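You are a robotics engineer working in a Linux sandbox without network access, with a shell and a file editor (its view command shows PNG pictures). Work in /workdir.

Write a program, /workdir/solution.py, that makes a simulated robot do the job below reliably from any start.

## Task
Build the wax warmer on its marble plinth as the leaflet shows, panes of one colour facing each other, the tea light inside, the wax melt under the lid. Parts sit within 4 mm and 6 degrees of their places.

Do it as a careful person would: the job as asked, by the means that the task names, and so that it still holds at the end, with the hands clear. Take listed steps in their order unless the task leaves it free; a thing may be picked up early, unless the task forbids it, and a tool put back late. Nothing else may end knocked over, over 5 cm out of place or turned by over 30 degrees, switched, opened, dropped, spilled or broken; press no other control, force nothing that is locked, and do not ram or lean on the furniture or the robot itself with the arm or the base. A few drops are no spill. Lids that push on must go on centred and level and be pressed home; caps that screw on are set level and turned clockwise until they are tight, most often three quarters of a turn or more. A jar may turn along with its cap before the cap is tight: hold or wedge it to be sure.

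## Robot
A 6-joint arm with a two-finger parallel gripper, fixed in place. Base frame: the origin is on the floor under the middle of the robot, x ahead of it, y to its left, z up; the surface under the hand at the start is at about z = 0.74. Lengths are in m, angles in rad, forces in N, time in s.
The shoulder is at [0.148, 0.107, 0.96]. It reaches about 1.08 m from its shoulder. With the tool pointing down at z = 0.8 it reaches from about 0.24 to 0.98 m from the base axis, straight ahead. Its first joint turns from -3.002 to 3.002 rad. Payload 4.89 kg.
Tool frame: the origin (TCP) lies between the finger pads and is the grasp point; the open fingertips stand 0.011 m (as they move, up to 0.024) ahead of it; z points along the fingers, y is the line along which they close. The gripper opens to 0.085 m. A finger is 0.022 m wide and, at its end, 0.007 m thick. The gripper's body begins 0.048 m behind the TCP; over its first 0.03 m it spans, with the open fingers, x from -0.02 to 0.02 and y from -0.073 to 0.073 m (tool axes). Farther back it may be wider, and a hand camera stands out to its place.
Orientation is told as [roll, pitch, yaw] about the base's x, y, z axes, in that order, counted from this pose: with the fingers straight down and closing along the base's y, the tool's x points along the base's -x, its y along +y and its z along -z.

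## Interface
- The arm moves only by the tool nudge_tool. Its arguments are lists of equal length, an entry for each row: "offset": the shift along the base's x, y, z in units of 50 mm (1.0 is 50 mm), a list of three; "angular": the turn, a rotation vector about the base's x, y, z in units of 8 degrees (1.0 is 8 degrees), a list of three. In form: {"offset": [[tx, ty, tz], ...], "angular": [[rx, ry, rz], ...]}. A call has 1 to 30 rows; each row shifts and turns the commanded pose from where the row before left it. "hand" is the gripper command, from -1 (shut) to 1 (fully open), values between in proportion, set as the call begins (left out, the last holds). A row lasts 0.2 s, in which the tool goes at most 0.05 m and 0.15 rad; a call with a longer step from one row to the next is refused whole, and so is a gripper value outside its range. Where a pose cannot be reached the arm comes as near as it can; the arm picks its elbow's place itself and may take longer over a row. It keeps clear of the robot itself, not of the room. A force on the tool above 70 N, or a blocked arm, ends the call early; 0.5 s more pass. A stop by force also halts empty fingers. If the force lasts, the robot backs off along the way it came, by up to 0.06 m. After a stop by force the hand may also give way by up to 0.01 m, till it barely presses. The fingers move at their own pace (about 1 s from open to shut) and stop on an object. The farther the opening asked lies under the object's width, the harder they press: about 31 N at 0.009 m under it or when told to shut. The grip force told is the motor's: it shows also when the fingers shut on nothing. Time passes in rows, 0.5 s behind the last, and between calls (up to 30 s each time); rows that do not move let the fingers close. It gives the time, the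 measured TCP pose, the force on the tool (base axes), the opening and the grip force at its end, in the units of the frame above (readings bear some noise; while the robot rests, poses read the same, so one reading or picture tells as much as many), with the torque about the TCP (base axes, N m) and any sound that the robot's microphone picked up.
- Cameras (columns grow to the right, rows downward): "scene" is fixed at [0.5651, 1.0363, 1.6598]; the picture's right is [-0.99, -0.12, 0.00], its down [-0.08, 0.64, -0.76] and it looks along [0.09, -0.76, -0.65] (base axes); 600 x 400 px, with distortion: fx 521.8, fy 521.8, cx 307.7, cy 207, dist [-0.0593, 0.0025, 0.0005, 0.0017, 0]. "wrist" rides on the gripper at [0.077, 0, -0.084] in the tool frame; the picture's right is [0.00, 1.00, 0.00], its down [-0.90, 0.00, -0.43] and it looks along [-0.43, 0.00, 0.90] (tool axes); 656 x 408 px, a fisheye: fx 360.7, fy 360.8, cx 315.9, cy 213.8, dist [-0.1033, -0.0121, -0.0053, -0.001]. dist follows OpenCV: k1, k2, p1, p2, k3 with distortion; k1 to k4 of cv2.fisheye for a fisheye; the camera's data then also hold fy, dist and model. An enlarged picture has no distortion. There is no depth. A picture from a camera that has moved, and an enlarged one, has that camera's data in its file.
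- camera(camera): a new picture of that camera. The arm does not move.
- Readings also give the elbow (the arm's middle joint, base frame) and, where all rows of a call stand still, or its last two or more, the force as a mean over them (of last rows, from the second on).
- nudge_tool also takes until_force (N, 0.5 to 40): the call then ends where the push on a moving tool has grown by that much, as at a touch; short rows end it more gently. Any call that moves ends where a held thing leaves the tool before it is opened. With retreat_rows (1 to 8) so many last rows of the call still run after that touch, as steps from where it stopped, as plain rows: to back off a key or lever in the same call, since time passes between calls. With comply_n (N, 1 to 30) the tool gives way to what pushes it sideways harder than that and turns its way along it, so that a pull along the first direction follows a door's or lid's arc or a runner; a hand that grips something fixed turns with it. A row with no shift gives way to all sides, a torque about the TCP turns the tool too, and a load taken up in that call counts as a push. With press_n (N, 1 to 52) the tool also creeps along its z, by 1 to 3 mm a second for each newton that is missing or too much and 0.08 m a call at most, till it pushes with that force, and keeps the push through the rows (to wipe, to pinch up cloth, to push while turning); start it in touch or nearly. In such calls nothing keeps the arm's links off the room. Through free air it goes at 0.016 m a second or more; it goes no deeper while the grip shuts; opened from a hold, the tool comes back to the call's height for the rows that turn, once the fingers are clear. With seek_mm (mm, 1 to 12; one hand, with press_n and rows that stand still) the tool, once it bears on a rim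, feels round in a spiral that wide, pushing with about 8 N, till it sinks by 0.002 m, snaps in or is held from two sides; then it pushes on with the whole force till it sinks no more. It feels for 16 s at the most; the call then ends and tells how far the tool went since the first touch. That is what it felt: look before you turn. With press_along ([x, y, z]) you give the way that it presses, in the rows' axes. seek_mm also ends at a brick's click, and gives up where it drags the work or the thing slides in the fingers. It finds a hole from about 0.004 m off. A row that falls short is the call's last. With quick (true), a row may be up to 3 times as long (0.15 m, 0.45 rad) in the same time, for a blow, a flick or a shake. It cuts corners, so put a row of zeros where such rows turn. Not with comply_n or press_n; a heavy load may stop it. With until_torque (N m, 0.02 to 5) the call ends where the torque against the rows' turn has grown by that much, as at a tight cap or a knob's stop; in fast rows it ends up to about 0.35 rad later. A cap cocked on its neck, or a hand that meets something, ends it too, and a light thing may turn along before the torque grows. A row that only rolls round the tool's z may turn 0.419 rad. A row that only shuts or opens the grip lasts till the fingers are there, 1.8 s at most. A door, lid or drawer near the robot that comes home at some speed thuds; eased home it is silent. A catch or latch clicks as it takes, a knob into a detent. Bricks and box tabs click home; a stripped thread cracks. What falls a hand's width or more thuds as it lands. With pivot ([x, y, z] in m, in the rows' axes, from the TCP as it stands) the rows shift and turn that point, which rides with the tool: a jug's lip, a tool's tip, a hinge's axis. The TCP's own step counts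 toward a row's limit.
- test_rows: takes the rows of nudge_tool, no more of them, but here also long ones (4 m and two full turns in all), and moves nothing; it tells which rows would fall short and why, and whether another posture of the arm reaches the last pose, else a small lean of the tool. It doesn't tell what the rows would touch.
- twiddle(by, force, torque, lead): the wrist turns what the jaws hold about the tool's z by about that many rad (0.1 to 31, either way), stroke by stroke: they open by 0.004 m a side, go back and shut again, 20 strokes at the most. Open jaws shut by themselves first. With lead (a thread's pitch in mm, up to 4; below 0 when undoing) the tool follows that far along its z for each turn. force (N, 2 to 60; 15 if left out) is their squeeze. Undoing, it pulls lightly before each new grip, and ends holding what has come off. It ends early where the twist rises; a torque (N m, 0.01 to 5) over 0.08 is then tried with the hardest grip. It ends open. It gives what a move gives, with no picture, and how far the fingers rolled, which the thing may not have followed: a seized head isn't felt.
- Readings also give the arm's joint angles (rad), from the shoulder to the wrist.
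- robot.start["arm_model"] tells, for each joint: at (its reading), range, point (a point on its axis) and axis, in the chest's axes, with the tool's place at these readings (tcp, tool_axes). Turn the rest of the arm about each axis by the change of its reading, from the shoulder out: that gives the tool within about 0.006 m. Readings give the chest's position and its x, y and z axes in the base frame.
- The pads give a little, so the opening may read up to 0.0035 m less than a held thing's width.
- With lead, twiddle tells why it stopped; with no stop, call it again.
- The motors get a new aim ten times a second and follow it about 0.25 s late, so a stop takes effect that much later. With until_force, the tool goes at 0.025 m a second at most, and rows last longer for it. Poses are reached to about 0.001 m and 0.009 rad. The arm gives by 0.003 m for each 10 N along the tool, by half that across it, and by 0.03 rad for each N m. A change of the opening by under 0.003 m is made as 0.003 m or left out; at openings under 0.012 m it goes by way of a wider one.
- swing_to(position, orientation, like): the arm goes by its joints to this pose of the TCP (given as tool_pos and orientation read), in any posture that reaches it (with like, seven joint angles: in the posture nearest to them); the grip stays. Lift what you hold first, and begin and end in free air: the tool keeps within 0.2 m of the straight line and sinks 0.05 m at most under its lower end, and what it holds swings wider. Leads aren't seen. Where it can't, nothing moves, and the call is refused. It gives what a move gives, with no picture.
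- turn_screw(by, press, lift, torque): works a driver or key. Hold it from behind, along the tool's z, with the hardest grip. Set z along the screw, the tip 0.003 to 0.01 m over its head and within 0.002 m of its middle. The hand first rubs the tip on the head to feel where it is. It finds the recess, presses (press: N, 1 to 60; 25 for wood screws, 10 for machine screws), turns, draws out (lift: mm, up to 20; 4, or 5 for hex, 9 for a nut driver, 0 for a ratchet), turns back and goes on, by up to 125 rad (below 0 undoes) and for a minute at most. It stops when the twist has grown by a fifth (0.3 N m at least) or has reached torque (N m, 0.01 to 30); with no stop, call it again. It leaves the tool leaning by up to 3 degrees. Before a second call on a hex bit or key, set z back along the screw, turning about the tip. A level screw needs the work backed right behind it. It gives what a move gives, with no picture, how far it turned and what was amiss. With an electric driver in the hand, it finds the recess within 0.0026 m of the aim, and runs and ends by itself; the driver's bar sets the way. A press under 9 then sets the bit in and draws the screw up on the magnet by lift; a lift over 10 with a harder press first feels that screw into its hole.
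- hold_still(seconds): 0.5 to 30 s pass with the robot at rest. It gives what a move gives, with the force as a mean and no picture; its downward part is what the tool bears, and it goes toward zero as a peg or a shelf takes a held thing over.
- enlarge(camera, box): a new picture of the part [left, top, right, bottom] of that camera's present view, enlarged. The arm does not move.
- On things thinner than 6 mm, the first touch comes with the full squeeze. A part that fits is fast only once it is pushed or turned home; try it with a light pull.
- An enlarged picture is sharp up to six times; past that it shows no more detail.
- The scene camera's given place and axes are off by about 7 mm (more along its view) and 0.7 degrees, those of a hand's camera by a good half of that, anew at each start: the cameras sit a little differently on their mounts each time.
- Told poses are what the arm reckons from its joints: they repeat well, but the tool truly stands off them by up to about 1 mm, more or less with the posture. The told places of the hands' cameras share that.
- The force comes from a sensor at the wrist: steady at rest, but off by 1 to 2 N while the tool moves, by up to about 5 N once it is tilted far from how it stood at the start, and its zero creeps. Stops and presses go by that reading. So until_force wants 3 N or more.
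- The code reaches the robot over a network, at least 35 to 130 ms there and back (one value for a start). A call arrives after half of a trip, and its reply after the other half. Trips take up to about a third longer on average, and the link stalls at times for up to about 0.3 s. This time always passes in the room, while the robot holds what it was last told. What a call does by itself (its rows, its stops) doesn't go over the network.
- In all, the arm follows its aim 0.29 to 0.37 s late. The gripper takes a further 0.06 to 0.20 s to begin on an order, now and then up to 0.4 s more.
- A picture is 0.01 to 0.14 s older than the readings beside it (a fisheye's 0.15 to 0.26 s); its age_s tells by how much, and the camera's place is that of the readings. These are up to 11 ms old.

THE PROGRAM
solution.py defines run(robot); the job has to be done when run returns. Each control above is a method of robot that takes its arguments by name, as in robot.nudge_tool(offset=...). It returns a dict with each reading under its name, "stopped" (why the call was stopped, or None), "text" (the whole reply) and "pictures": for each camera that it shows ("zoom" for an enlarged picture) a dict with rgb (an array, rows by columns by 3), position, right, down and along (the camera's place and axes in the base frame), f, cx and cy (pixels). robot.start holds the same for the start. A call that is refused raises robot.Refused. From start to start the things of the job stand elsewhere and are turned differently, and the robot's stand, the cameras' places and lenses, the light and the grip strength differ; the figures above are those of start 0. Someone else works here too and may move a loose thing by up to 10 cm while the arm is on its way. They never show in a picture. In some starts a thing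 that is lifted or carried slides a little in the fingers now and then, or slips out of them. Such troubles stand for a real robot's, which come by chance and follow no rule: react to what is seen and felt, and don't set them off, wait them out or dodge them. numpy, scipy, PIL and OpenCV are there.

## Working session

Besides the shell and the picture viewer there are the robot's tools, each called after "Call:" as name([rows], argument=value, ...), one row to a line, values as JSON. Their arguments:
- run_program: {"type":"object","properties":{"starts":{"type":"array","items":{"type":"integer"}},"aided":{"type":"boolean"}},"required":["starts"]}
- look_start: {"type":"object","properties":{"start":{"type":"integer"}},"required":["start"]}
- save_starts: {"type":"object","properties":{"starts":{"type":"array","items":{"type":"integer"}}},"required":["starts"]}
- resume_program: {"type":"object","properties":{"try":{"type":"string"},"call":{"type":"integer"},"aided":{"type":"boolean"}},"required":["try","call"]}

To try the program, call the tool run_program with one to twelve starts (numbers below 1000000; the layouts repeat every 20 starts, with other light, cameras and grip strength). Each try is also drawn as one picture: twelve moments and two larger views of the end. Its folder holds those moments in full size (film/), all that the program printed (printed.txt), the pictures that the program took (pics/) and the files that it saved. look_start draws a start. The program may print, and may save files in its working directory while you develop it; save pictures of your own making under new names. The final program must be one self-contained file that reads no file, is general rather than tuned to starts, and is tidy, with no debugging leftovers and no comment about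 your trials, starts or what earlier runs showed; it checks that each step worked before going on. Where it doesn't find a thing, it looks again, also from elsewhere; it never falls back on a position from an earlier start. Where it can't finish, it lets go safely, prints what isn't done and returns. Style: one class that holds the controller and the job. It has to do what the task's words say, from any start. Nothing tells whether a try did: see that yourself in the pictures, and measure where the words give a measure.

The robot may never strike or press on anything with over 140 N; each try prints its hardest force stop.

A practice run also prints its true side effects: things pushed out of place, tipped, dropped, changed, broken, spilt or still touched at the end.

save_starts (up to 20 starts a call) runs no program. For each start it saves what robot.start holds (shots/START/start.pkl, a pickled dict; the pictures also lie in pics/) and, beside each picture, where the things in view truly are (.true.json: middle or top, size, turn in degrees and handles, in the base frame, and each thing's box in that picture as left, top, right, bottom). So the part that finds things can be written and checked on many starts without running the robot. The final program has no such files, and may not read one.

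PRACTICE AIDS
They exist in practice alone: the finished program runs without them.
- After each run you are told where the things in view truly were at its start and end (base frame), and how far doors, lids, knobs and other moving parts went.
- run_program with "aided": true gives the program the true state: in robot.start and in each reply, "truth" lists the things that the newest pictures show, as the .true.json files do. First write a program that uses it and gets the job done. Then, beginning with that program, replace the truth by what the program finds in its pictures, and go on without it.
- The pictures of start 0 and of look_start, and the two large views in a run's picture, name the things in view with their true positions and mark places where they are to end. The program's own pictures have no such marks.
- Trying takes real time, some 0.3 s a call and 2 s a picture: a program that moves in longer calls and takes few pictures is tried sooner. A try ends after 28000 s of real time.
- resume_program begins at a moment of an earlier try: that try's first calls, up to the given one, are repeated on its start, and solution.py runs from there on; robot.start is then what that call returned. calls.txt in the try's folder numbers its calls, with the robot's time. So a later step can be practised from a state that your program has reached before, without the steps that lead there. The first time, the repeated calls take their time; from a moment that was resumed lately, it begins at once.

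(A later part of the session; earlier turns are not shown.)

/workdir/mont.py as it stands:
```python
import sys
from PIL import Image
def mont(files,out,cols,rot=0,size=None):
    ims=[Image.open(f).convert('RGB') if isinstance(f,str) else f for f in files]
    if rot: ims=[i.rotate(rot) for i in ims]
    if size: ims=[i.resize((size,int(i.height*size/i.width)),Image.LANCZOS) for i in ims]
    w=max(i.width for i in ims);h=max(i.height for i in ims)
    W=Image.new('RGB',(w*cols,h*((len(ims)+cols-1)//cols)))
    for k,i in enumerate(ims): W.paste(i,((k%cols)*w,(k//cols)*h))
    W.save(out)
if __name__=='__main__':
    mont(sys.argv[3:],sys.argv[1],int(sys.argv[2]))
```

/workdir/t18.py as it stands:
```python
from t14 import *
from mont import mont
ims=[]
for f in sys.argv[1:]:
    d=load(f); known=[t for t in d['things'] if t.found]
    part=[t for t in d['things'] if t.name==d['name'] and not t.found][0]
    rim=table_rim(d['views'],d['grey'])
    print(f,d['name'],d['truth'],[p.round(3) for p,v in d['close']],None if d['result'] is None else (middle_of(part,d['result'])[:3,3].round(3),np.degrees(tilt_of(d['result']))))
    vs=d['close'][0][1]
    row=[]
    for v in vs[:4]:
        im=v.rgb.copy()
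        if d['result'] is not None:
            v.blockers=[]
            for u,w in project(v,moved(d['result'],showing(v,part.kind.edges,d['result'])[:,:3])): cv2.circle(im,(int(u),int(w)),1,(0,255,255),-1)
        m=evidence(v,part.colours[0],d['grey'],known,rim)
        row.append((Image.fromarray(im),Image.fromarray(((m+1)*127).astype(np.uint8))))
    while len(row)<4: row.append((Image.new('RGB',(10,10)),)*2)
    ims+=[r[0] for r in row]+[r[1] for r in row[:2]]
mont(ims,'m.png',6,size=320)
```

Call:
run_program(starts=[20,21,22,23,24,25,26,27], aided=true)

```text
start 20: the program ran to its end; ended at 519 s after 281 calls; force stops 0; side effects: ww pane1 is still touched; picture: runs/018_start20/film.png
truly, at the start (base frame, m): marble plinth middle [0.599, -0.003, 0.754], turned -107.0 degrees; grooved post middle [0.799, 0.057, 0.81], turned -96.0 degrees; grooved post middle [0.794, 0.009, 0.81], turned -96.0 degrees; grooved post middle [0.847, 0.052, 0.81], turned -96.0 degrees; grooved post middle [0.842, 0.004, 0.81], turned -96.0 degrees; orange pane middle [0.727, -0.133, 0.792], turned -6.0 degrees; green pane middle [0.723, -0.173, 0.792], turned -6.0 degrees; orange pane middle [0.718, -0.213, 0.792], turned -6.0 degrees; green pane middle [0.714, -0.253, 0.792], turned -6.0 degrees; top frame middle [0.796, 0.243, 0.747], turned 0.0 degrees; candle cup middle [0.841, -0.182, 0.751], turned -55.0 degrees; cream tea light middle [0.608, -0.326, 0.747], turned -103.0 degrees; melting dish middle [0.772, -0.363, 0.753], turned 82.0 degrees; wax melt middle [0.845, -0.475, 0.749], turned -151.0 degrees; pierced lid middle [0.772, 0.398, 0.759], turned 169.0 degrees; pane stand middle [0.72, -0.193, 0.753], turned -6.0 degrees
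truly, at the end (base frame, m): marble plinth middle [0.599, -0.003, 0.754], turned -107.0 degrees; grooved post middle [0.569, 0.054, 0.81], turned 163.0 degrees; grooved post middle [0.542, -0.033, 0.81], turned -107.0 degrees; grooved post middle [0.656, 0.028, 0.81], turned -106.0 degrees; grooved post middle [0.63, -0.06, 0.81], turned -106.0 degrees; orange pane middle [0.585, -0.047, 0.812], turned -17.0 degrees; green pane middle [0.606, -0.146, 0.916], turned -7.0 degrees; orange pane middle [0.613, 0.04, 0.812], turned -17.0 degrees; green pane middle [0.714, -0.253, 0.792], turned -7.0 degrees; top frame middle [0.796, 0.243, 0.747], turned 0.0 degrees; candle cup middle [0.841, -0.182, 0.751], turned -55.0 degrees; cream tea light middle [0.608, -0.326, 0.747], turned -103.0 degrees; melting dish middle [0.772, -0.363, 0.753], turned 82.0 degrees; wax melt middle [0.845, -0.475, 0.749], turned -151.0 degrees; pierced lid middle [0.772, 0.398, 0.759], turned 169.0 degrees; pane stand middle [0.721, -0.193, 0.753], turned -6.0 degrees
Trying again: the orange pane has left the fingers.
OK orange pane
Trying again: the orange pane has left the fingers.
OK orange pane
Trying again: the green pane has left the fingers.
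Trying again: the arm does not reach the place.
Trying again: the arm does not reach the place.
Trying again: the arm does not reach the place.
Trying again: the arm does not reach the place.
Trying again: the arm does not reach the place.
FAILED the green pane could not be built in

start 21: the program ran to its end; ended at 784 s after 401 calls; force stops 0; side effects: ww pane3 was dropped, not set down; ww pane2 was dropped, not set down; ww pane0 was dropped, not set down; picture: runs/018_start21/film.png
truly, at the start (base frame, m): marble plinth middle [0.811, -0.029, 0.754], turned 96.0 degrees; grooved post middle [0.548, 0.081, 0.81], turned -73.0 degrees; grooved post middle [0.562, 0.035, 0.81], turned -73.0 degrees; grooved post middle [0.594, 0.095, 0.81], turned -73.0 degrees; grooved post middle [0.608, 0.049, 0.81], turned -73.0 degrees; orange pane middle [0.73, -0.19, 0.792], turned -12.0 degrees; green pane middle [0.722, -0.229, 0.792], turned -12.0 degrees; orange pane middle [0.714, -0.268, 0.792], turned -12.0 degrees; green pane middle [0.706, -0.308, 0.792], turned -12.0 degrees; top frame middle [0.639, 0.272, 0.747], turned 36.0 degrees; candle cup middle [0.579, -0.062, 0.751], turned -78.0 degrees; cream tea light middle [0.547, -0.301, 0.747], turned -10.0 degrees; melting dish middle [0.443, -0.107, 0.753], turned -3.0 degrees; wax melt middle [0.714, -0.456, 0.749], turned -170.0 degrees; pierced lid middle [0.61, 0.458, 0.759], turned -76.0 degrees; post block middle [0.578, 0.065, 0.755], turned -73.0 degrees
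truly, at the end (base frame, m): marble plinth middle [0.811, -0.029, 0.754], turned 96.0 degrees; grooved post middle [0.76, 0.012, 0.81], turned 5.0 degrees; grooved post middle [0.77, -0.08, 0.81], turned -83.0 degrees; grooved post middle [0.851, 0.022, 0.81], turned -83.0 degrees; grooved post middle [0.862, -0.069, 0.81], turned -84.0 degrees; orange pane middle [0.816, -0.075, 0.812], turned 6.0 degrees; green pane middle [0.764, -0.034, 0.812], turned -84.0 degrees; orange pane middle [0.806, 0.017, 0.812], turned 6.0 degrees; green pane middle [0.727, -0.293, 0.767], turned -19.0 degrees; top frame middle [0.639, 0.272, 0.747], turned 36.0 degrees; candle cup middle [0.579, -0.062, 0.751], turned -78.0 degrees; cream tea light middle [0.547, -0.301, 0.747], turned -10.0 degrees; melting dish middle [0.443, -0.107, 0.753], turned -3.0 degrees; wax melt middle [0.714, -0.456, 0.749], turned -170.0 degrees; pierced lid middle [0.61, 0.458, 0.759], turned -76.0 degrees; pane stand middle [0.719, -0.249, 0.753], turned -11.0 degrees
Trying again: the orange pane has left the fingers.
OK orange pane
Trying again: the orange pane has left the fingers.
OK orange pane
Trying again: the green pane has left the fingers.
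OK green pane
Trying again: the green pane has left the fingers.
Trying again: the hand cannot get at the green pane.
Trying again: the hand cannot get at the green pane.
Trying again: the hand cannot get at the green pane.
Trying again: the hand cannot get at the green pane.
Trying again: the hand cannot get at the green pane.
FAILED the green pane could not be built in

start 22: the program ran to its end; ended at 1144 s after 531 calls; force stops 0; side effects: ww pane0 was dropped, not set down; ww pane3 was dropped, not set down; ww pane2 was dropped, not set down; picture: runs/018_start22/film.png
truly, at the start (base frame, m): marble plinth middle [0.712, -0.002, 0.754], turned 64.0 degrees; grooved post middle [0.694, 0.181, 0.81], turned -67.0 degrees; grooved post middle [0.712, 0.137, 0.81], turned -67.0 degrees; grooved post middle [0.738, 0.2, 0.81], turned -67.0 degrees; grooved post middle [0.756, 0.156, 0.81], turned -67.0 degrees; orange pane middle [0.552, -0.032, 0.792], turned -14.0 degrees; green pane middle [0.542, -0.071, 0.792], turned -14.0 degrees; orange pane middle [0.532, -0.109, 0.792], turned -14.0 degrees; green pane middle [0.522, -0.148, 0.792], turned -14.0 degrees; top frame middle [0.617, 0.419, 0.747], turned 147.0 degrees; candle cup middle [0.795, -0.245, 0.751], turned -142.0 degrees; cream tea light middle [0.451, -0.468, 0.747], turned 126.0 degrees; melting dish middle [0.665, -0.509, 0.753], turned 13.0 degrees; wax melt middle [0.666, -0.297, 0.749], turned -19.0 degrees; pierced lid middle [0.477, 0.123, 0.759], turned 146.0 degrees; pane stand middle [0.537, -0.09, 0.753], turned -14.0 degrees
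truly, at the end (base frame, m): marble plinth middle [0.712, -0.002, 0.754], turned 64.0 degrees; grooved post middle [0.69, 0.06, 0.81], turned -27.0 degrees; grooved post middle [0.65, -0.024, 0.81], turned -116.0 degrees; grooved post middle [0.773, 0.02, 0.81], turned -117.0 degrees; grooved post middle [0.733, -0.063, 0.81], turned -116.0 degrees; orange pane middle [0.732, 0.04, 0.812], turned -25.0 degrees; green pane middle [0.67, 0.019, 0.812], turned 65.0 degrees; orange pane middle [0.693, -0.043, 0.812], turned -25.0 degrees; green pane middle [0.67, -0.128, 0.741], turned -67.0 degrees; top frame middle [0.617, 0.419, 0.747], turned 147.0 degrees; candle cup middle [0.795, -0.245, 0.751], turned -142.0 degrees; cream tea light middle [0.451, -0.468, 0.747], turned 126.0 degrees; melting dish middle [0.665, -0.509, 0.753], turned 13.0 degrees; wax melt middle [0.666, -0.297, 0.749], turned -19.0 degrees; pierced lid middle [0.477, 0.123, 0.759], turned 146.0 degrees; pane stand middle [0.54, -0.091, 0.753], turned -15.0 degrees
Trying again: the orange pane has left the fingers.
OK orange pane
Trying again: the orange pane has left the fingers.
OK orange pane
Trying again: the green pane has left the fingers.
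OK green pane
Trying again: the green pane has left the fingers.
Trying again: the green pane is not to be seen.
Trying again: the green pane is not to be seen.
Trying again: the green pane is not to be seen.
Trying again: the green pane is not to be seen.
Trying again: the green pane is not to be seen.
FAILED the green pane could not be built in

start 23: the program ran to its end; ended at 1627 s after 726 calls; force stops 0; side effects: ww pane2 was dropped, not set down; ww pane3 was dropped, not set down; ww pane0 was dropped, not set down; ww pane1 was dropped, not set down; picture: runs/018_start23/film.png
truly, at the start (base frame, m): marble plinth middle [0.583, -0.098, 0.754], turned 179.0 degrees; grooved post middle [0.612, 0.111, 0.81], turned -89.0 degrees; grooved post middle [0.613, 0.063, 0.81], turned -89.0 degrees; grooved post middle [0.66, 0.112, 0.81], turned -89.0 degrees; grooved post middle [0.661, 0.064, 0.81], turned -89.0 degrees; orange pane middle [0.511, -0.258, 0.792], turned 30.0 degrees; green pane middle [0.531, -0.293, 0.792], turned 30.0 degrees; orange pane middle [0.551, -0.327, 0.792], turned 30.0 degrees; green pane middle [0.571, -0.362, 0.792], turned 30.0 degrees; top frame middle [0.406, -0.022, 0.747], turned 2.0 degrees; candle cup middle [0.676, -0.235, 0.751], turned 150.0 degrees; cream tea light middle [0.719, -0.351, 0.747], turned -77.0 degrees; melting dish middle [0.646, -0.501, 0.753], turned -68.0 degrees; wax melt middle [0.537, -0.464, 0.749], turned 133.0 degrees; pierced lid middle [0.557, 0.308, 0.759], turned -30.0 degrees; post block middle [0.637, 0.088, 0.755], turned -89.0 degrees
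truly, at the end (base frame, m): marble plinth middle [0.583, -0.098, 0.754], turned 179.0 degrees; grooved post middle [0.538, -0.05, 0.81], turned -1.0 degrees; grooved post middle [0.536, -0.143, 0.81], turned -91.0 degrees; grooved post middle [0.629, -0.053, 0.81], turned -91.0 degrees; grooved post middle [0.628, -0.145, 0.81], turned -91.0 degrees; orange pane middle [0.61, -0.223, 0.741], turned 103.0 degrees; green pane middle [0.513, -0.21, 0.76], turned 12.0 degrees; orange pane middle [0.604, -0.212, 0.744], turned -78.0 degrees; green pane middle [0.629, -0.098, 0.812], turned 89.0 degrees; top frame middle [0.406, -0.022, 0.747], turned 2.0 degrees; candle cup middle [0.685, -0.235, 0.751], turned 148.0 degrees; cream tea light middle [0.719, -0.351, 0.747], turned -77.0 degrees; melting dish middle [0.646, -0.501, 0.753], turned -68.0 degrees; wax melt middle [0.537, -0.464, 0.749], turned 133.0 degrees; pierced lid middle [0.557, 0.308, 0.759], turned -30.0 degrees; post block middle [0.637, 0.088, 0.755], turned -89.0 degrees
Trying again: the orange pane has left the fingers.
Trying again: the orange pane is not to be seen.
Trying again: the orange pane is not to be seen.
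Trying again: the orange pane is not to be seen.
Trying again: the orange pane is not to be seen.
Trying again: the orange pane is not to be seen.
FAILED the orange pane could not be built in
Trying again: the orange pane has left the fingers.
Trying again: the hand cannot get at the orange pane.
Trying again: the hand cannot get at the orange pane.
Trying again: the hand cannot get at the orange pane.
Trying again: the hand cannot get at the orange pane.
Trying again: the hand cannot get at the orange pane.
FAILED the orange pane could not be built in
Trying again: the green pane has left the fingers.
Trying again: the green pane is not to be seen.
Trying again: the green pane is not to be seen.
Trying again: the green pane is not to be seen.
Trying again: the green pane is not to be seen.
Trying again: the green pane is not to be seen.
FAILED the green pane could not be built in
Trying again: the green pane has left the fingers.
OK green pane

start 24: the program ran to its end; ended at 965 s after 489 calls; force stops 0; side effects: ww pane2 was dropped, not set down; ww pane3 was dropped, not set down; ww pane0 was dropped, not set down; picture: runs/018_start24/film.png
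truly, at the start (base frame, m): marble plinth middle [0.81, 0.02, 0.754], turned 5.0 degrees; grooved post middle [0.576, 0.042, 0.81], turned -66.0 degrees; grooved post middle [0.596, -0.002, 0.81], turned -66.0 degrees; grooved post middle [0.62, 0.061, 0.81], turned -66.0 degrees; grooved post middle [0.639, 0.018, 0.81], turned -66.0 degrees; orange pane middle [0.516, -0.115, 0.792], turned -18.0 degrees; green pane middle [0.503, -0.153, 0.792], turned -18.0 degrees; orange pane middle [0.49, -0.191, 0.792], turned -18.0 degrees; green pane middle [0.478, -0.229, 0.792], turned -18.0 degrees; top frame middle [0.433, 0.326, 0.747], turned 59.0 degrees; candle cup middle [0.669, -0.515, 0.751], turned -96.0 degrees; cream tea light middle [0.782, -0.204, 0.747], turned -7.0 degrees; melting dish middle [0.73, -0.348, 0.753], turned -149.0 degrees; wax melt middle [0.584, -0.366, 0.749], turned -1.0 degrees; pierced lid middle [0.644, 0.238, 0.759], turned 113.0 degrees; pane stand middle [0.497, -0.172, 0.753], turned -18.0 degrees
truly, at the end (base frame, m): marble plinth middle [0.81, 0.02, 0.754], turned 5.0 degrees; grooved post middle [0.76, 0.062, 0.81], turned 5.0 degrees; grooved post middle [0.768, -0.03, 0.81], turned -85.0 degrees; grooved post middle [0.852, 0.069, 0.81], turned -85.0 degrees; grooved post middle [0.86, -0.023, 0.81], turned -86.0 degrees; orange pane middle [0.806, 0.066, 0.812], turned -175.0 degrees; green pane middle [0.764, 0.015, 0.812], turned -85.0 degrees; orange pane middle [0.634, -0.078, 0.741], turned -8.0 degrees; green pane middle [0.506, -0.172, 0.767], turned -22.0 degrees; top frame middle [0.433, 0.326, 0.747], turned 59.0 degrees; candle cup middle [0.669, -0.515, 0.751], turned -96.0 degrees; cream tea light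 middle [0.782, -0.204, 0.747], turned -7.0 degrees; melting dish middle [0.73, -0.348, 0.753], turned -149.0 degrees; wax melt middle [0.584, -0.366, 0.749], turned -1.0 degrees; pierced lid middle [0.644, 0.238, 0.759], turned 113.0 degrees; pane stand middle [0.495, -0.172, 0.753], turned -21.0 degrees
Trying again: the orange pane has left the fingers.
OK orange pane
Trying again: the orange pane has left the fingers.
Trying again: the hand cannot get at the orange pane.
Trying again: the hand cannot get at the orange pane.
Trying again: the hand cannot get at the orange pane.
Trying again: the hand cannot get at the orange pane.
Trying again: the hand cannot get at the orange pane.
FAILED the orange pane could not be built in
Trying again: the green pane has left the fingers.
OK green pane
Trying again: the green pane has left the fingers.
Trying again: the hand cannot get at the green pane.
Trying again: the hand cannot get at the green pane.
Trying again: the hand cannot get at the green pane.
Trying again: the hand cannot get at the green pane.
Trying again: the hand cannot get at the green pane.
FAILED the green pane could not be built in

start 25: the program ran to its end; ended at 1554 s after 842 calls; force stops 0; side effects: ww pane3 was dropped, not set down; ww pane1 was dropped, not set down; ww pane0 was dropped, not set down; ww pane2 was dropped, not set down; picture: runs/018_start25/film.png
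truly, at the start (base frame, m): marble plinth middle [0.828, -0.136, 0.754], turned -87.0 degrees; grooved post middle [0.577, -0.009, 0.81], turned -77.0 degrees; grooved post middle [0.588, -0.056, 0.81], turned -77.0 degrees; grooved post middle [0.624, 0.001, 0.81], turned -77.0 degrees; grooved post middle [0.635, -0.046, 0.81], turned -77.0 degrees; orange pane middle [0.737, -0.28, 0.792], turned 29.0 degrees; green pane middle [0.756, -0.315, 0.792], turned 29.0 degrees; orange pane middle [0.776, -0.35, 0.792], turned 29.0 degrees; green pane middle [0.795, -0.385, 0.792], turned 29.0 degrees; top frame middle [0.636, 0.145, 0.747], turned -118.0 degrees; candle cup middle [0.632, -0.22, 0.751], turned -56.0 degrees; cream tea light middle [0.6, -0.377, 0.747], turned 58.0 degrees; melting dish middle [0.793, -0.491, 0.753], turned -64.0 degrees; wax melt middle [0.504, -0.586, 0.749], turned 39.0 degrees; pierced lid middle [0.564, 0.321, 0.759], turned -22.0 degrees; post block middle [0.606, -0.027, 0.755], turned -77.0 degrees
truly, at the end (base frame, m): marble plinth middle [0.828, -0.136, 0.754], turned -87.0 degrees; grooved post middle [0.779, -0.093, 0.81], turned 3.0 degrees; grooved post middle [0.785, -0.183, 0.81], turned -87.0 degrees; grooved post middle [0.871, -0.088, 0.81], turned -87.0 degrees; grooved post middle [0.876, -0.18, 0.81], turned -86.0 degrees; orange pane middle [0.83, -0.182, 0.812], turned 2.0 degrees; green pane middle [0.743, -0.263, 0.767], turned -22.0 degrees; orange pane middle [0.766, -0.212, 0.775], turned 68.0 degrees; green pane middle [0.873, -0.134, 0.812], turned -87.0 degrees; top frame middle [0.636, 0.145, 0.747], turned -118.0 degrees; candle cup middle [0.632, -0.22, 0.751], turned -56.0 degrees; cream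 tea light middle [0.6, -0.377, 0.747], turned 58.0 degrees; melting dish middle [0.793, -0.491, 0.753], turned -64.0 degrees; wax melt middle [0.504, -0.586, 0.749], turned 39.0 degrees; pierced lid middle [0.564, 0.321, 0.759], turned -22.0 degrees; post block middle [0.606, -0.027, 0.755], turned -77.0 degrees
Trying again: the orange pane has left the fingers.
Trying again: the orange pane has left the fingers.
Trying again: the orange pane is not to be seen.
Trying again: the hand cannot get at the orange pane.
Trying again: the hand cannot get at the orange pane.
Trying again: the orange pane is not where it was.
FAILED the orange pane could not be built in
Trying again: the orange pane has left the fingers.
Trying again: the orange pane does not go in.
Trying again: the orange pane does not go in.
Trying again: the orange pane does not go in.
OK orange pane
Trying again: the green pane has left the fingers.
Trying again: the hand cannot get at the green pane.
Trying again: the hand cannot get at the green pane.
Trying again: the hand cannot get at the green pane.
Trying again: the hand cannot get at the green pane.
Trying again: the hand cannot get at the green pane.
FAILED the green pane could not be built in
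Trying again: the green pane has left the fingers.
OK green pane

start 26: the program ran to its end; ended at 725 s after 378 calls; force stops 0; side effects: none; picture: runs/018_start26/film.png
truly, at the start (base frame, m): marble plinth middle [0.772, -0.16, 0.754], turned -93.0 degrees; grooved post middle [0.594, -0.054, 0.81], turned -122.0 degrees; grooved post middle [0.569, -0.095, 0.81], turned -122.0 degrees; grooved post middle [0.635, -0.079, 0.81], turned -122.0 degrees; grooved post middle [0.61, -0.12, 0.81], turned -122.0 degrees; orange pane middle [0.738, -0.285, 0.792], turned 6.0 degrees; green pane middle [0.742, -0.325, 0.792], turned 6.0 degrees; orange pane middle [0.746, -0.365, 0.792], turned 6.0 degrees; green pane middle [0.75, -0.405, 0.792], turned 6.0 degrees; top frame middle [0.576, 0.133, 0.747], turned -158.0 degrees; candle cup middle [0.889, -0.322, 0.751], turned 9.0 degrees; cream tea light middle [0.701, -0.636, 0.747], turned 171.0 degrees; melting dish middle [0.569, -0.503, 0.753], turned 5.0 degrees; wax melt middle [0.622, -0.376, 0.749], turned -90.0 degrees; pierced lid middle [0.721, 0.302, 0.759], turned -14.0 degrees; post block middle [0.602, -0.087, 0.755], turned -122.0 degrees
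truly, at the end (base frame, m): marble plinth middle [0.772, -0.16, 0.754], turned -93.0 degrees; grooved post middle [0.729, -0.111, 0.81], turned 178.0 degrees; grooved post middle [0.724, -0.203, 0.81], turned -93.0 degrees; grooved post middle [0.821, -0.117, 0.81], turned -95.0 degrees; grooved post middle [0.816, -0.208, 0.81], turned -93.0 degrees; orange pane middle [0.77, -0.206, 0.812], turned 177.0 degrees; green pane middle [0.727, -0.156, 0.812], turned 86.0 degrees; orange pane middle [0.775, -0.114, 0.812], turned -3.0 degrees; green pane middle [0.819, -0.163, 0.812], turned 87.0 degrees; top frame middle [0.576, 0.133, 0.747], turned -158.0 degrees; candle cup middle [0.889, -0.322, 0.751], turned 9.0 degrees; cream tea light middle [0.701, -0.636, 0.747], turned 171.0 degrees; melting dish middle [0.569, -0.503, 0.753], turned 5.0 degrees; wax melt middle [0.622, -0.376, 0.749], turned -90.0 degrees; pierced lid middle [0.721, 0.302, 0.759], turned -14.0 degrees; post block middle [0.602, -0.087, 0.755], turned -122.0 degrees
Trying again: the orange pane has left the fingers.
OK orange pane
Trying again: the orange pane has left the fingers.
OK orange pane
Trying again: the fingers could not take the green pane.
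Trying again: the green pane has left the fingers.
OK green pane
Trying again: the green pane has left the fingers.
OK green pane

start 27: the program ran to its end; ended at 1215 s after 576 calls; force stops 0; side effects: ww pane0 was dropped, not set down; ww pane2 was dropped, not set down; ww pane1 was dropped, not set down; picture: runs/018_start27/film.png
truly, at the start (base frame, m): marble plinth middle [0.626, 0.003, 0.754], turned 178.0 degrees; grooved post middle [0.648, 0.174, 0.81], turned -73.0 degrees; grooved post middle [0.662, 0.128, 0.81], turned -73.0 degrees; grooved post middle [0.694, 0.188, 0.81], turned -73.0 degrees; grooved post middle [0.708, 0.142, 0.81], turned -73.0 degrees; orange pane middle [0.625, -0.129, 0.792], turned -7.0 degrees; green pane middle [0.621, -0.168, 0.792], turned -7.0 degrees; orange pane middle [0.616, -0.208, 0.792], turned -7.0 degrees; green pane middle [0.612, -0.248, 0.792], turned -7.0 degrees; top frame middle [0.693, 0.337, 0.747], turned -19.0 degrees; candle cup middle [0.442, -0.095, 0.751], turned 45.0 degrees; cream tea light middle [0.801, -0.396, 0.747], turned 130.0 degrees; melting dish middle [0.783, -0.144, 0.753], turned -141.0 degrees; wax melt middle [0.826, -0.294, 0.749], turned 103.0 degrees; pierced lid middle [0.413, 0.287, 0.759], turned -140.0 degrees; pane stand middle [0.619, -0.188, 0.753], turned -7.0 degrees
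truly, at the end (base frame, m): marble plinth middle [0.626, 0.003, 0.754], turned 178.0 degrees; grooved post middle [0.581, 0.051, 0.81], turned -2.0 degrees; grooved post middle [0.578, -0.041, 0.81], turned -91.0 degrees; grooved post middle [0.673, 0.048, 0.81], turned -92.0 degrees; grooved post middle [0.671, -0.044, 0.81], turned -92.0 degrees; orange pane middle [0.633, -0.091, 0.769], turned -18.0 degrees; green pane middle [0.545, -0.122, 0.756], turned -7.0 degrees; orange pane middle [0.613, -0.23, 0.801], turned -7.0 degrees; green pane middle [0.611, -0.251, 0.792], turned -7.0 degrees; top frame middle [0.693, 0.337, 0.747], turned -19.0 degrees; candle cup middle [0.442, -0.095, 0.751], turned 45.0 degrees; cream tea light middle [0.801, -0.396, 0.747], turned 130.0 degrees; melting dish middle [0.783, -0.144, 0.753], turned -141.0 degrees; wax melt middle [0.826, -0.294, 0.749], turned 103.0 degrees; pierced lid middle [0.413, 0.287, 0.759], turned -140.0 degrees
Trying again: the orange pane has left the fingers.
Trying again: the hand cannot get at the orange pane.
Trying again: the hand cannot get at the orange pane.
Trying again: the hand cannot get at the orange pane.
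Trying again: the hand cannot get at the orange pane.
Trying again: the hand cannot get at the orange pane.
FAILED the orange pane could not be built in
Trying again: the orange pane has left the fingers.
Trying again: the hand cannot get at the orange pane.
Trying again: the hand cannot get at the orange pane.
Trying again: the hand cannot get at the orange pane.
Trying again: the hand cannot get at the orange pane.
Trying again: the hand cannot get at the orange pane.
FAILED the orange pane could not be built in
Trying again: the green pane has left the fingers.
Trying again: the hand cannot get at the green pane.
Trying again: the green pane is not to be seen.
Trying again: the hand cannot get at the green pane.
Trying again: the green pane is not to be seen.
Trying again: the green pane is not to be seen.
FAILED the green pane could not be built in
Trying again: the fingers could not take the green pane.
Trying again: there is no clear way for the arm.
Trying again: there is no clear way for the arm.
Trying again: there is no clear way for the arm.
Trying again: there is no clear way for the arm.
Trying again: there is no clear way for the arm.
FAILED the green pane could not be built in
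```

```bash
cd /workdir && for r in runs/018_*; do echo "== $r"; grep -E "DROP|  look_for|choose_grip .*pane|RAISES" $r/log.txt | grep -v "has left" | cut -c1-170 | awk '{k=$2$3$4; if($2=="DROP"){delete c}; if(c[k]++<2) print}' | grep -v "0.003, \[0.0, 0.0, 86" | head -40; done 2>&1 | sed 's/cpu.*//' | head -150
```

```text
== runs/018_start20
 200.9   choose_grip orange pane (0.003, [0.0, 0.0, 87.4, 0.0, 0.0, 0.0], 'plinth') 
 218.5 DROP orange pane 3 11 [703.6, -177.2, 984.9, -0.1, -0.1, -8.6]
 253.7   look_for orange pane ([719.3, -213.0, 792.0, -0.0, 0.0, -6.6], 'tilt 0', 'pane stand') 
 253.7   choose_grip orange pane (0.003, [0.0, 0.0, 87.4, 0.0, 0.0, 0.0], 'plinth') 
 305.6   choose_grip orange pane (0.003, [0.0, 0.0, 87.4, 0.0, 0.0, 0.0], 'plinth') 
 325.3 DROP orange pane 1 9 [727.8, -133.2, 987.0, -0.1, 0.1, -7.0]
 360.7   look_for orange pane ([728.3, -133.3, 792.0, -0.0, 0.0, -6.5], 'tilt 0', 'pane stand') 
 360.7   choose_grip orange pane (0.003, [0.0, 0.0, 87.4, 0.0, 0.0, 0.0], 'plinth') 
 413.0   choose_grip green pane (0.003, [0.0, 0.0, 87.4, 0.0, 0.0, 0.0], 'plinth') 
 432.1 DROP green pane 4 15 [693.3, -141.1, 985.8, -0.1, 0.2, 7.6]
 466.5   look_for green pane ([726.3, -100.7, 760.6, -117.3, 7.0, -4.0], 'tilt 117', None) 
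 466.5   choose_grip green pane None 
 466.5   choose_grip green pane (0.08, [0.0, 15.7, 76.5, -46.7, 46.7, 80.9], 'pane stand') 
 497.9 settle RAISES the arm does not reach the place
 497.9 lower RAISES the arm does not reach the place
 497.9 put RAISES the arm does not reach the place
 502.7 settle RAISES the arm does not reach the place
 502.7 lower RAISES the arm does not reach the place
 502.7 put RAISES the arm does not reach the place
 502.7 set_down RAISES the arm does not reach the place
 507.6 set_down RAISES the arm does not reach the place
 517.5 install RAISES the green pane could not be built in
== runs/018_start21
 185.0   choose_grip orange pane (0.003, [0.0, 0.0, 87.4, 0.0, 0.0, 0.0], 'plinth') 
 203.1 DROP orange pane 8 12 [783.0, -55.2, 985.2, 0.0, -0.3, 1.8]
 238.7   look_for orange pane ([761.0, -99.6, 782.2, -9.6, 177.5, -21.1], 'tilt 166', None) 
 238.7   choose_grip orange pane None 
 238.7   choose_grip orange pane (0.003, [-29.3, 0.0, 81.5, 0.0, -16.0, 0.0], 'pane stand') 
 345.3 DROP orange pane 3 8 [750.8, -161.1, 986.2, 0.0, 0.2, -7.6]
 379.7   look_for orange pane ([729.8, -190.2, 792.0, -0.0, 0.0, -11.8], 'tilt 0', 'pane stand') 
 379.7   choose_grip orange pane (0.003, [0.0, 0.0, 87.4, 0.0, 0.0, 0.0], 'plinth') 
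 431.0   choose_grip green pane (0.003, [0.0, 0.0, 87.4, 0.0, 0.0, 0.0], 'plinth') 
 448.4 DROP green pane 0 14 [722.5, -228.1, 950.7, 0.1, -0.0, -10.6]
 483.2   look_for green pane ([722.6, -228.3, 792.0, -0.0, 0.0, -10.1], 'tilt 0', 'pane stand') 
 483.2   choose_grip green pane (0.003, [0.0, 0.0, 87.4, 0.0, 0.0, 0.0], 'plinth') 
 532.6   choose_grip green pane (0.003, [0.0, 0.0, 87.4, 0.0, 0.0, 0.0], 'plinth') 
 553.7 DROP green pane 6 14 [767.1, -195.3, 985.9, -0.0, 0.3, -40.6]
 589.4   look_for green pane ([727.6, -293.7, 766.5, -19.1, -117.4, 116.1], 'tilt 91', None) 
 589.4   choose_grip green pane None 
 589.4   choose_grip green pane None 
 589.4 approach RAISES the hand cannot get at the green pane
 632.6   look_for green pane ([727.6, -293.8, 766.6, 20.3, 116.2, 118.2], 'tilt 89', None) 
 632.6 approach RAISES the hand cannot get at the green pane
 770.1 install RAISES the green pane could not be built in
== runs/018_start22
 195.6   choose_grip orange pane (0.003, [0.0, 0.0, 87.4, 0.0, 0.0, 0.0], 'plinth') 
 213.4 DROP orange pane 5 9 [660.2, 11.1, 985.0, -0.1, -0.2, -21.2]
 250.5   look_for orange pane ([455.9, -31.4, 754.5, 85.3, -7.4, 14.7], 'tilt 85', None) 
 250.5   choose_grip orange pane None 
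 250.5   choose_grip orange pane (0.08, [-0.0, -15.5, 62.5, 28.2, -28.2, 86.8], 'pane stand') 
 396.6 DROP orange pane 5 9 [627.8, -69.9, 984.8, -0.1, -0.0, -21.1]
 432.7   look_for orange pane ([566.4, -120.2, 784.7, 65.3, -8.1, -13.4], 'tilt 66', None) 
 432.7   choose_grip orange pane None 
 432.7   choose_grip orange pane (0.08, [0.0, 15.1, 56.9, -52.8, 52.8, 78.3], 'pane stand') 
 543.2   choose_grip green pane (0.003, [0.0, 0.0, 87.4, 0.0, 0.0, 0.0], 'plinth') 
 561.4 DROP green pane 4 15 [565.4, -53.1, 985.6, -0.0, 0.3, 3.5]
 597.7   look_for green pane ([542.1, -71.3, 792.0, -0.0, -0.0, -14.5], 'tilt 0', 'pane stand') 
 597.7   choose_grip green pane (0.003, [0.0, 0.0, 87.4, 0.0, 0.0, 0.0], 'plinth') 
 653.1   choose_grip green pane (0.003, [0.0, 0.0, 87.4, 0.0, 0.0, 0.0], 'plinth') 
 674.4 DROP green pane 10 15 [691.6, -56.4, 985.9, 0.1, 0.2, 42.7]
 762.3 look_for RAISES the green pane is not to be seen
 762.3 look_for RAISES the green pane is not to be seen
1132.2 install RAISES the green pane could not be built in
== runs/018_start23
 200.3   choose_grip orange pane (0.003, [0.0, 0.0, 87.4, 0.0, 0.0, 0.0], 'plinth') 
 218.0 DROP orange pane 5 10 [545.8, -153.1, 985.2, 0.1, 0.1, 14.4]
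 305.1 look_for RAISES the orange pane is not to be seen
 305.1 look_for RAISES the orange pane is not to be seen
 693.9 install RAISES the orange pane could not be built in
 693.9   choose_grip orange pane (0.003, [0.0, 0.0, 87.4, 0.0, 0.0, 0.0], 'plinth') 
 727.0 DROP orange pane 5 9 [569.3, -216.4, 985.5, -0.2, 0.5, 11.1]
 791.4   look_for orange pane ([603.6, -211.5, 746.2, -76.9, 57.9, -62.9], 'tilt 90', None) 
 791.4   choose_grip orange pane None 
 791.4   choose_grip orange pane None 
 791.4 approach RAISES the hand cannot get at the orange pane
 838.0   look_for orange pane ([603.3, -211.8, 743.9, 64.9, 78.6, 79.8], 'tilt 91', None) 
 838.0 approach RAISES the hand cannot get at the orange pane
1047.5 install RAISES the orange pane could not be built in
1047.5   choose_grip green pane (0.003, [0.0, 0.0, 87.4, 0.0, 0.0, 0.0], 'plinth') 
1075.8 DROP green pane 4 12 [531.4, -242.8, 985.6, -0.2, 0.0, 44.7]
1153.6 look_for RAISES the green pane is not to be seen
1153.6 look_for RAISES the green pane is not to be seen
1508.5 install RAISES the green pane could not be built in
1508.5   choose_grip green pane (0.003, [0.0, 0.0, 87.4, 0.0, 0.0, 0.0], 'plinth') 
1538.0 DROP green pane 3 12 [576.3, -328.7, 986.0, 0.1, 0.3, 37.2]
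1575.0   look_for green pane ([569.3, -365.0, 799.8, 17.3, 10.7, -149.2], 'tilt 15', None) 
1575.0   choose_grip green pane (0.003, [0.0, 0.0, 87.4, 0.0, 0.0, 0.0], 'plinth') 
== runs/018_start24
 186.3   choose_grip orange pane (0.003, [0.0, 0.0, 87.4, 0.0, 0.0, 0.0], 'plinth') 
 207.3 DROP orange pane 7 13 [676.2, -14.2, 985.3, 0.0, 0.2, -5.5]
 242.9   look_for orange pane ([619.3, -45.2, 761.4, 4.9, -137.7, 97.0], 'tilt 109', None) 
 242.9   choose_grip orange pane None 
 242.9   choose_grip orange pane (0.08, [0.0, 15.9, 79.3, -34.4, 34.4, 85.1], 'pane stand') 
 357.9 DROP orange pane 8 14 [683.4, -91.8, 984.6, -0.1, 0.2, -5.2]
 392.9   look_for orange pane ([634.4, -78.2, 741.5, 89.8, -6.6, -6.6], 'tilt 90', None) 
 392.9   choose_grip orange pane None 
 392.9   choose_grip orange pane None 
 392.9 approach RAISES the hand cannot get at the orange pane
 435.1   look_for orange pane ([634.3, -78.0, 741.5, 9.0, 122.9, 122.9], 'tilt 90', None) 
 435.1 approach RAISES the hand cannot get at the orange pane
 588.2 install RAISES the orange pane could not be built in
 588.2   choose_grip green pane (0.003, [0.0, 0.0, 87.4, 0.0, 0.0, 0.0], 'plinth') 
 622.4 DROP green pane 1 13 [501.6, -153.0, 985.4, -0.1, 0.3, -20.5]
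 657.8   look_for green pane ([501.7, -153.1, 792.0, 0.0, -0.0, -20.6], 'tilt 0', 'pane stand') 
 657.8   choose_grip green pane (0.003, [0.0, 0.0, 87.4, 0.0, 0.0, 0.0], 'plinth') 
 714.4   choose_grip green pane (0.003, [0.0, 0.0, 87.4, 0.0, 0.0, 0.0], 'plinth') 
 736.1 DROP green pane 4 16 [537.3, -186.6, 986.4, 0.1, 0.1, -30.9]
 771.5   look_for green pane ([505.9, -171.8, 767.0, 88.3, -16.8, -17.7], 'tilt 89', None) 
 771.5   choose_grip green pane None 
 771.5   choose_grip green pane None 
 771.5 approach RAISES the hand cannot get at the green pane
 816.9   look_for green pane ([505.8, -172.0, 767.3, 88.7, -16.7, -17.7], 'tilt 90', None) 
 816.9 approach RAISES the hand cannot get at the green pane
 949.3 install RAISES the green pane could not be built in
== runs/018_start25
 191.9   choose_grip orange pane (0.003, [0.0, 0.0, 87.4, 0.0, 0.0, 0.0], 'plinth') 
 212.2 DROP orange pane 7 11 [811.6, -166.2, 985.8, -0.4, 0.1, 10.7]
 247.9   look_for orange pane ([796.1, -206.3, 782.0, -17.4, -1.2, 8.8], 'tilt 17', None) 
 247.9   choose_grip orange pane None 
 247.9   choose_grip orange pane (0.08, [-0.0, -14.8, 81.4, 22.0, -22.0, 88.0], 'pane stand') 
 358.2 look_for RAISES the orange pane is not to be seen
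 358.2 look_for RAISES the orange pane is not to be seen
 398.4   look_for orange pane ([774.7, -209.7, 777.3, 27.2, 90.6, -53.0], 'tilt 90', None) 
 398.4 approach RAISES the hand cannot get at the orange pane
 440.9 approach RAISES the hand cannot get at the orange pane
 528.6 install RAISES the orange pane could not be built in
 556.0 DROP orange pane 3 8 [760.8, -256.3, 985.8, -0.0, 0.1, 22.7]
 591.1   look_for orange pane ([737.0, -280.7, 792.0, 0.0, -0.0, 29.1], 'tilt 0', 'pane stand') 
 591.1   choose_grip orange pane (0.003, [0.0, 0.0, 87.4, 0.0, 0.0, 0.0], 'plinth') 
 699.6 put RAISES the orange pane does not go in
 720.5   choose_grip orange pane (0.003, [0.0, 0.0, 87.4, 0.0, 0.0, 0.0], 'plinth') 
 816.0 put RAISES the orange pane does not go in
1080.1   choose_grip green pane (0.003, [0.0, 0.0, 87.4, 0.0, 0.0, 0.0], 'plinth') 
1101.0 DROP green pane 8 20 [766.0, -250.5, 986.6, -0.3, 0.3, -14.3]
1137.3   look_for green pane ([743.3, -263.6, 766.2, 23.3, 115.4, 115.0], 'tilt 90', None) 
1137.3   choose_grip green pane None 
1137.3   choose_grip green pane None 
1137.3 approach RAISES the hand cannot get at the green pane
1180.0   look_for green pane ([743.2, -263.6, 766.2, 22.9, 115.5, 114.5], 'tilt 91', None) 
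1180.0 approach RAISES the hand cannot get at the green pane
1354.0 install RAISES the green pane could not be built in
1384.7 DROP green pane 11 20 [840.1, -244.4, 985.4, 0.2, -0.1, -36.1]
1442.5   look_for green pane ([867.8, -242.3, 755.6, -73.1, 13.8, -8.4], 'tilt 74', None) 
1442.5   choose_grip green pane None 
1442.5   choose_grip green pane (0.08, [-0.0, -15.7, 58.5, 46.7, -46.7, 80.9], 'pane stand') 
== runs/018_start26
 185.0   choose_grip orange pane (0.003, [0.0, 0.0, 87.4, 0.0, 0.0, 0.0], 'plinth') 
 204.7 DROP orange pane 2 11 [746.5, -364.3, 986.9, -0.0, 0.1, 5.6]
 240.4   look_for orange pane ([746.1, -364.4, 792.0, -0.0, 0.0, 5.7], 'tilt 0', 'pane stand') 
```

```bash
cd /workdir && grep -c TRUTH runs/018_start2[2357]/log.txt; for r in 22 23 25 27; do grep -E "TRUTH|DROP" runs/018_start$r/log.txt | cut -c1-200 | awk '{if($2=="TRUTH"){k=n++; if(last!=$0)print k,$0}else print}' | awk '{s=$0; sub(/^[0-9]+ +[0-9.]+ /,"",s); if(s!=p)print; p=s}'; echo; done; python t18.py runs/018_start22/search03.pkl runs/018_start23/search00.pkl runs/018_start23/search10.pkl runs/018_start25/search01.pkl | cut -c1-400
```

```text
runs/018_start22/log.txt:8
runs/018_start23/log.txt:16
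runs/018_start25/log.txt:12
runs/018_start27/log.txt:15
 213.4 DROP orange pane 5 9 [660.2, 11.1, 985.0, -0.1, -0.2, -21.2]
0  250.5 TRUTH orange pane {(0.455, -0.031, 0.755): (95, -175.0), (0.532, -0.109, 0.792): (0, -14.0)}
 396.6 DROP orange pane 5 9 [627.8, -69.9, 984.8, -0.1, -0.0, -21.1]
1  432.7 TRUTH orange pane {(0.732, 0.04, 0.812): (0, -25.0), (0.566, -0.12, 0.785): (66, -14.0)}
 561.4 DROP green pane 4 15 [565.4, -53.1, 985.6, -0.0, 0.3, 3.5]
2  597.7 TRUTH green pane {(0.543, -0.069, 0.792): (0, -11.0), (0.525, -0.15, 0.792): (4, -11.0)}
 674.4 DROP green pane 10 15 [691.6, -56.4, 985.9, 0.1, 0.2, 42.7]
3  762.3 TRUTH green pane {(0.67, 0.019, 0.812): (0, 65.0), (0.67, -0.128, 0.741): (90, -67.0)}

 218.0 DROP orange pane 5 10 [545.8, -153.1, 985.2, 0.1, 0.1, 14.4]
0  305.1 TRUTH orange pane {(0.61, -0.223, 0.741): (90, 103.0), (0.551, -0.327, 0.792): (0, 30.0)}
 727.0 DROP orange pane 5 9 [569.3, -216.4, 985.5, -0.2, 0.5, 11.1]
5  791.4 TRUTH orange pane {(0.61, -0.223, 0.741): (90, 103.0), (0.604, -0.212, 0.744): (90, -78.0)}
1075.8 DROP green pane 4 12 [531.4, -242.8, 985.6, -0.2, 0.0, 44.7]
10 1153.6 TRUTH green pane {(0.513, -0.21, 0.76): (109, 12.0), (0.571, -0.362, 0.792): (0, 30.0)}
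1538.0 DROP green pane 3 12 [576.3, -328.7, 986.0, 0.1, 0.3, 37.2]
15 1575.0 TRUTH green pane {(0.513, -0.21, 0.76): (109, 12.0), (0.57, -0.366, 0.8): (15, 29.0)}

 212.2 DROP orange pane 7 11 [811.6, -166.2, 985.8, -0.4, 0.1, 10.7]
0  247.9 TRUTH orange pane {(0.737, -0.28, 0.792): (0, 29.0), (0.795, -0.205, 0.782): (18, 9.0)}
1  358.2 TRUTH orange pane {(0.737, -0.28, 0.792): (0, 29.0), (0.774, -0.209, 0.779): (90, 39.0)}
 556.0 DROP orange pane 3 8 [760.8, -256.3, 985.8, -0.0, 0.1, 22.7]
5  591.1 TRUTH orange pane {(0.737, -0.278, 0.792): (3, 29.0), (0.774, -0.209, 0.779): (90, 39.0)}
1101.0 DROP green pane 8 20 [766.0, -250.5, 986.6, -0.3, 0.3, -14.3]
6 1137.3 TRUTH green pane {(0.743, -0.263, 0.767): (90, -22.0), (0.795, -0.385, 0.792): (0, 29.0)}
1384.7 DROP green pane 11 20 [840.1, -244.4, 985.4, 0.2, -0.1, -36.1]
11 1442.5 TRUTH green pane {(0.743, -0.263, 0.767): (90, -22.0), (0.867, -0.241, 0.757): (74, -14.0)}

 223.8 DROP orange pane 4 9 [626.4, -57.4, 985.6, -0.1, -0.2, -4.5]
0  261.7 TRUTH orange pane {(0.63, -0.087, 0.783): (70, -12.0), (0.616, -0.208, 0.792): (0, -7.0)}
 469.0 DROP orange pane 2 9 [616.2, -207.9, 986.8, -0.1, 0.1, -6.2]
5  505.5 TRUTH orange pane {(0.63, -0.087, 0.783): (70, -12.0), (0.613, -0.23, 0.801): (31, -7.0)}
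 724.8 DROP green pane 11 17 [591.6, -48.9, 986.1, 0.0, 0.0, 59.2]
10  788.8 TRUTH green pane {(0.545, -0.122, 0.756): (90, -7.0), (0.611, -0.251, 0.792): (5, -7.0)}

runs/018_start22/search03.pkl green pane {(0.67, 0.019, 0.812): (0, 65.0), (0.67, -0.128, 0.741): (90, -67.0)} [array([ 0.662, -0.119,  0.751]), array([ 0.713, -0.136,  0.742]), array([ 0.691, -0.056,  0.942])] None
runs/018_start23/search00.pkl orange pane {(0.61, -0.223, 0.741): (90, 103.0), (0.551, -0.327, 0.792): (0, 30.0)} [array([ 0.592, -0.222,  0.756]), array([ 0.576, -0.164,  0.798]), array([ 0.546, -0.153,  0.942])] None
runs/018_start23/search10.pkl green pane {(0.513, -0.21, 0.76): (109, 12.0), (0.571, -0.362, 0.792): (0, 30.0)} [array([ 0.516, -0.218,  0.766]), array([ 0.481, -0.182,  0.745]), array([ 0.532, -0.243,  0.942])] None
runs/018_start25/search01.pkl orange pane {(0.737, -0.28, 0.792): (0, 29.0), (0.774, -0.209, 0.779): (90, 39.0)} [array([ 0.783, -0.218,  0.77 ]), array([ 0.751, -0.206,  0.817]), array([ 0.792, -0.238,  1.083])] None
```

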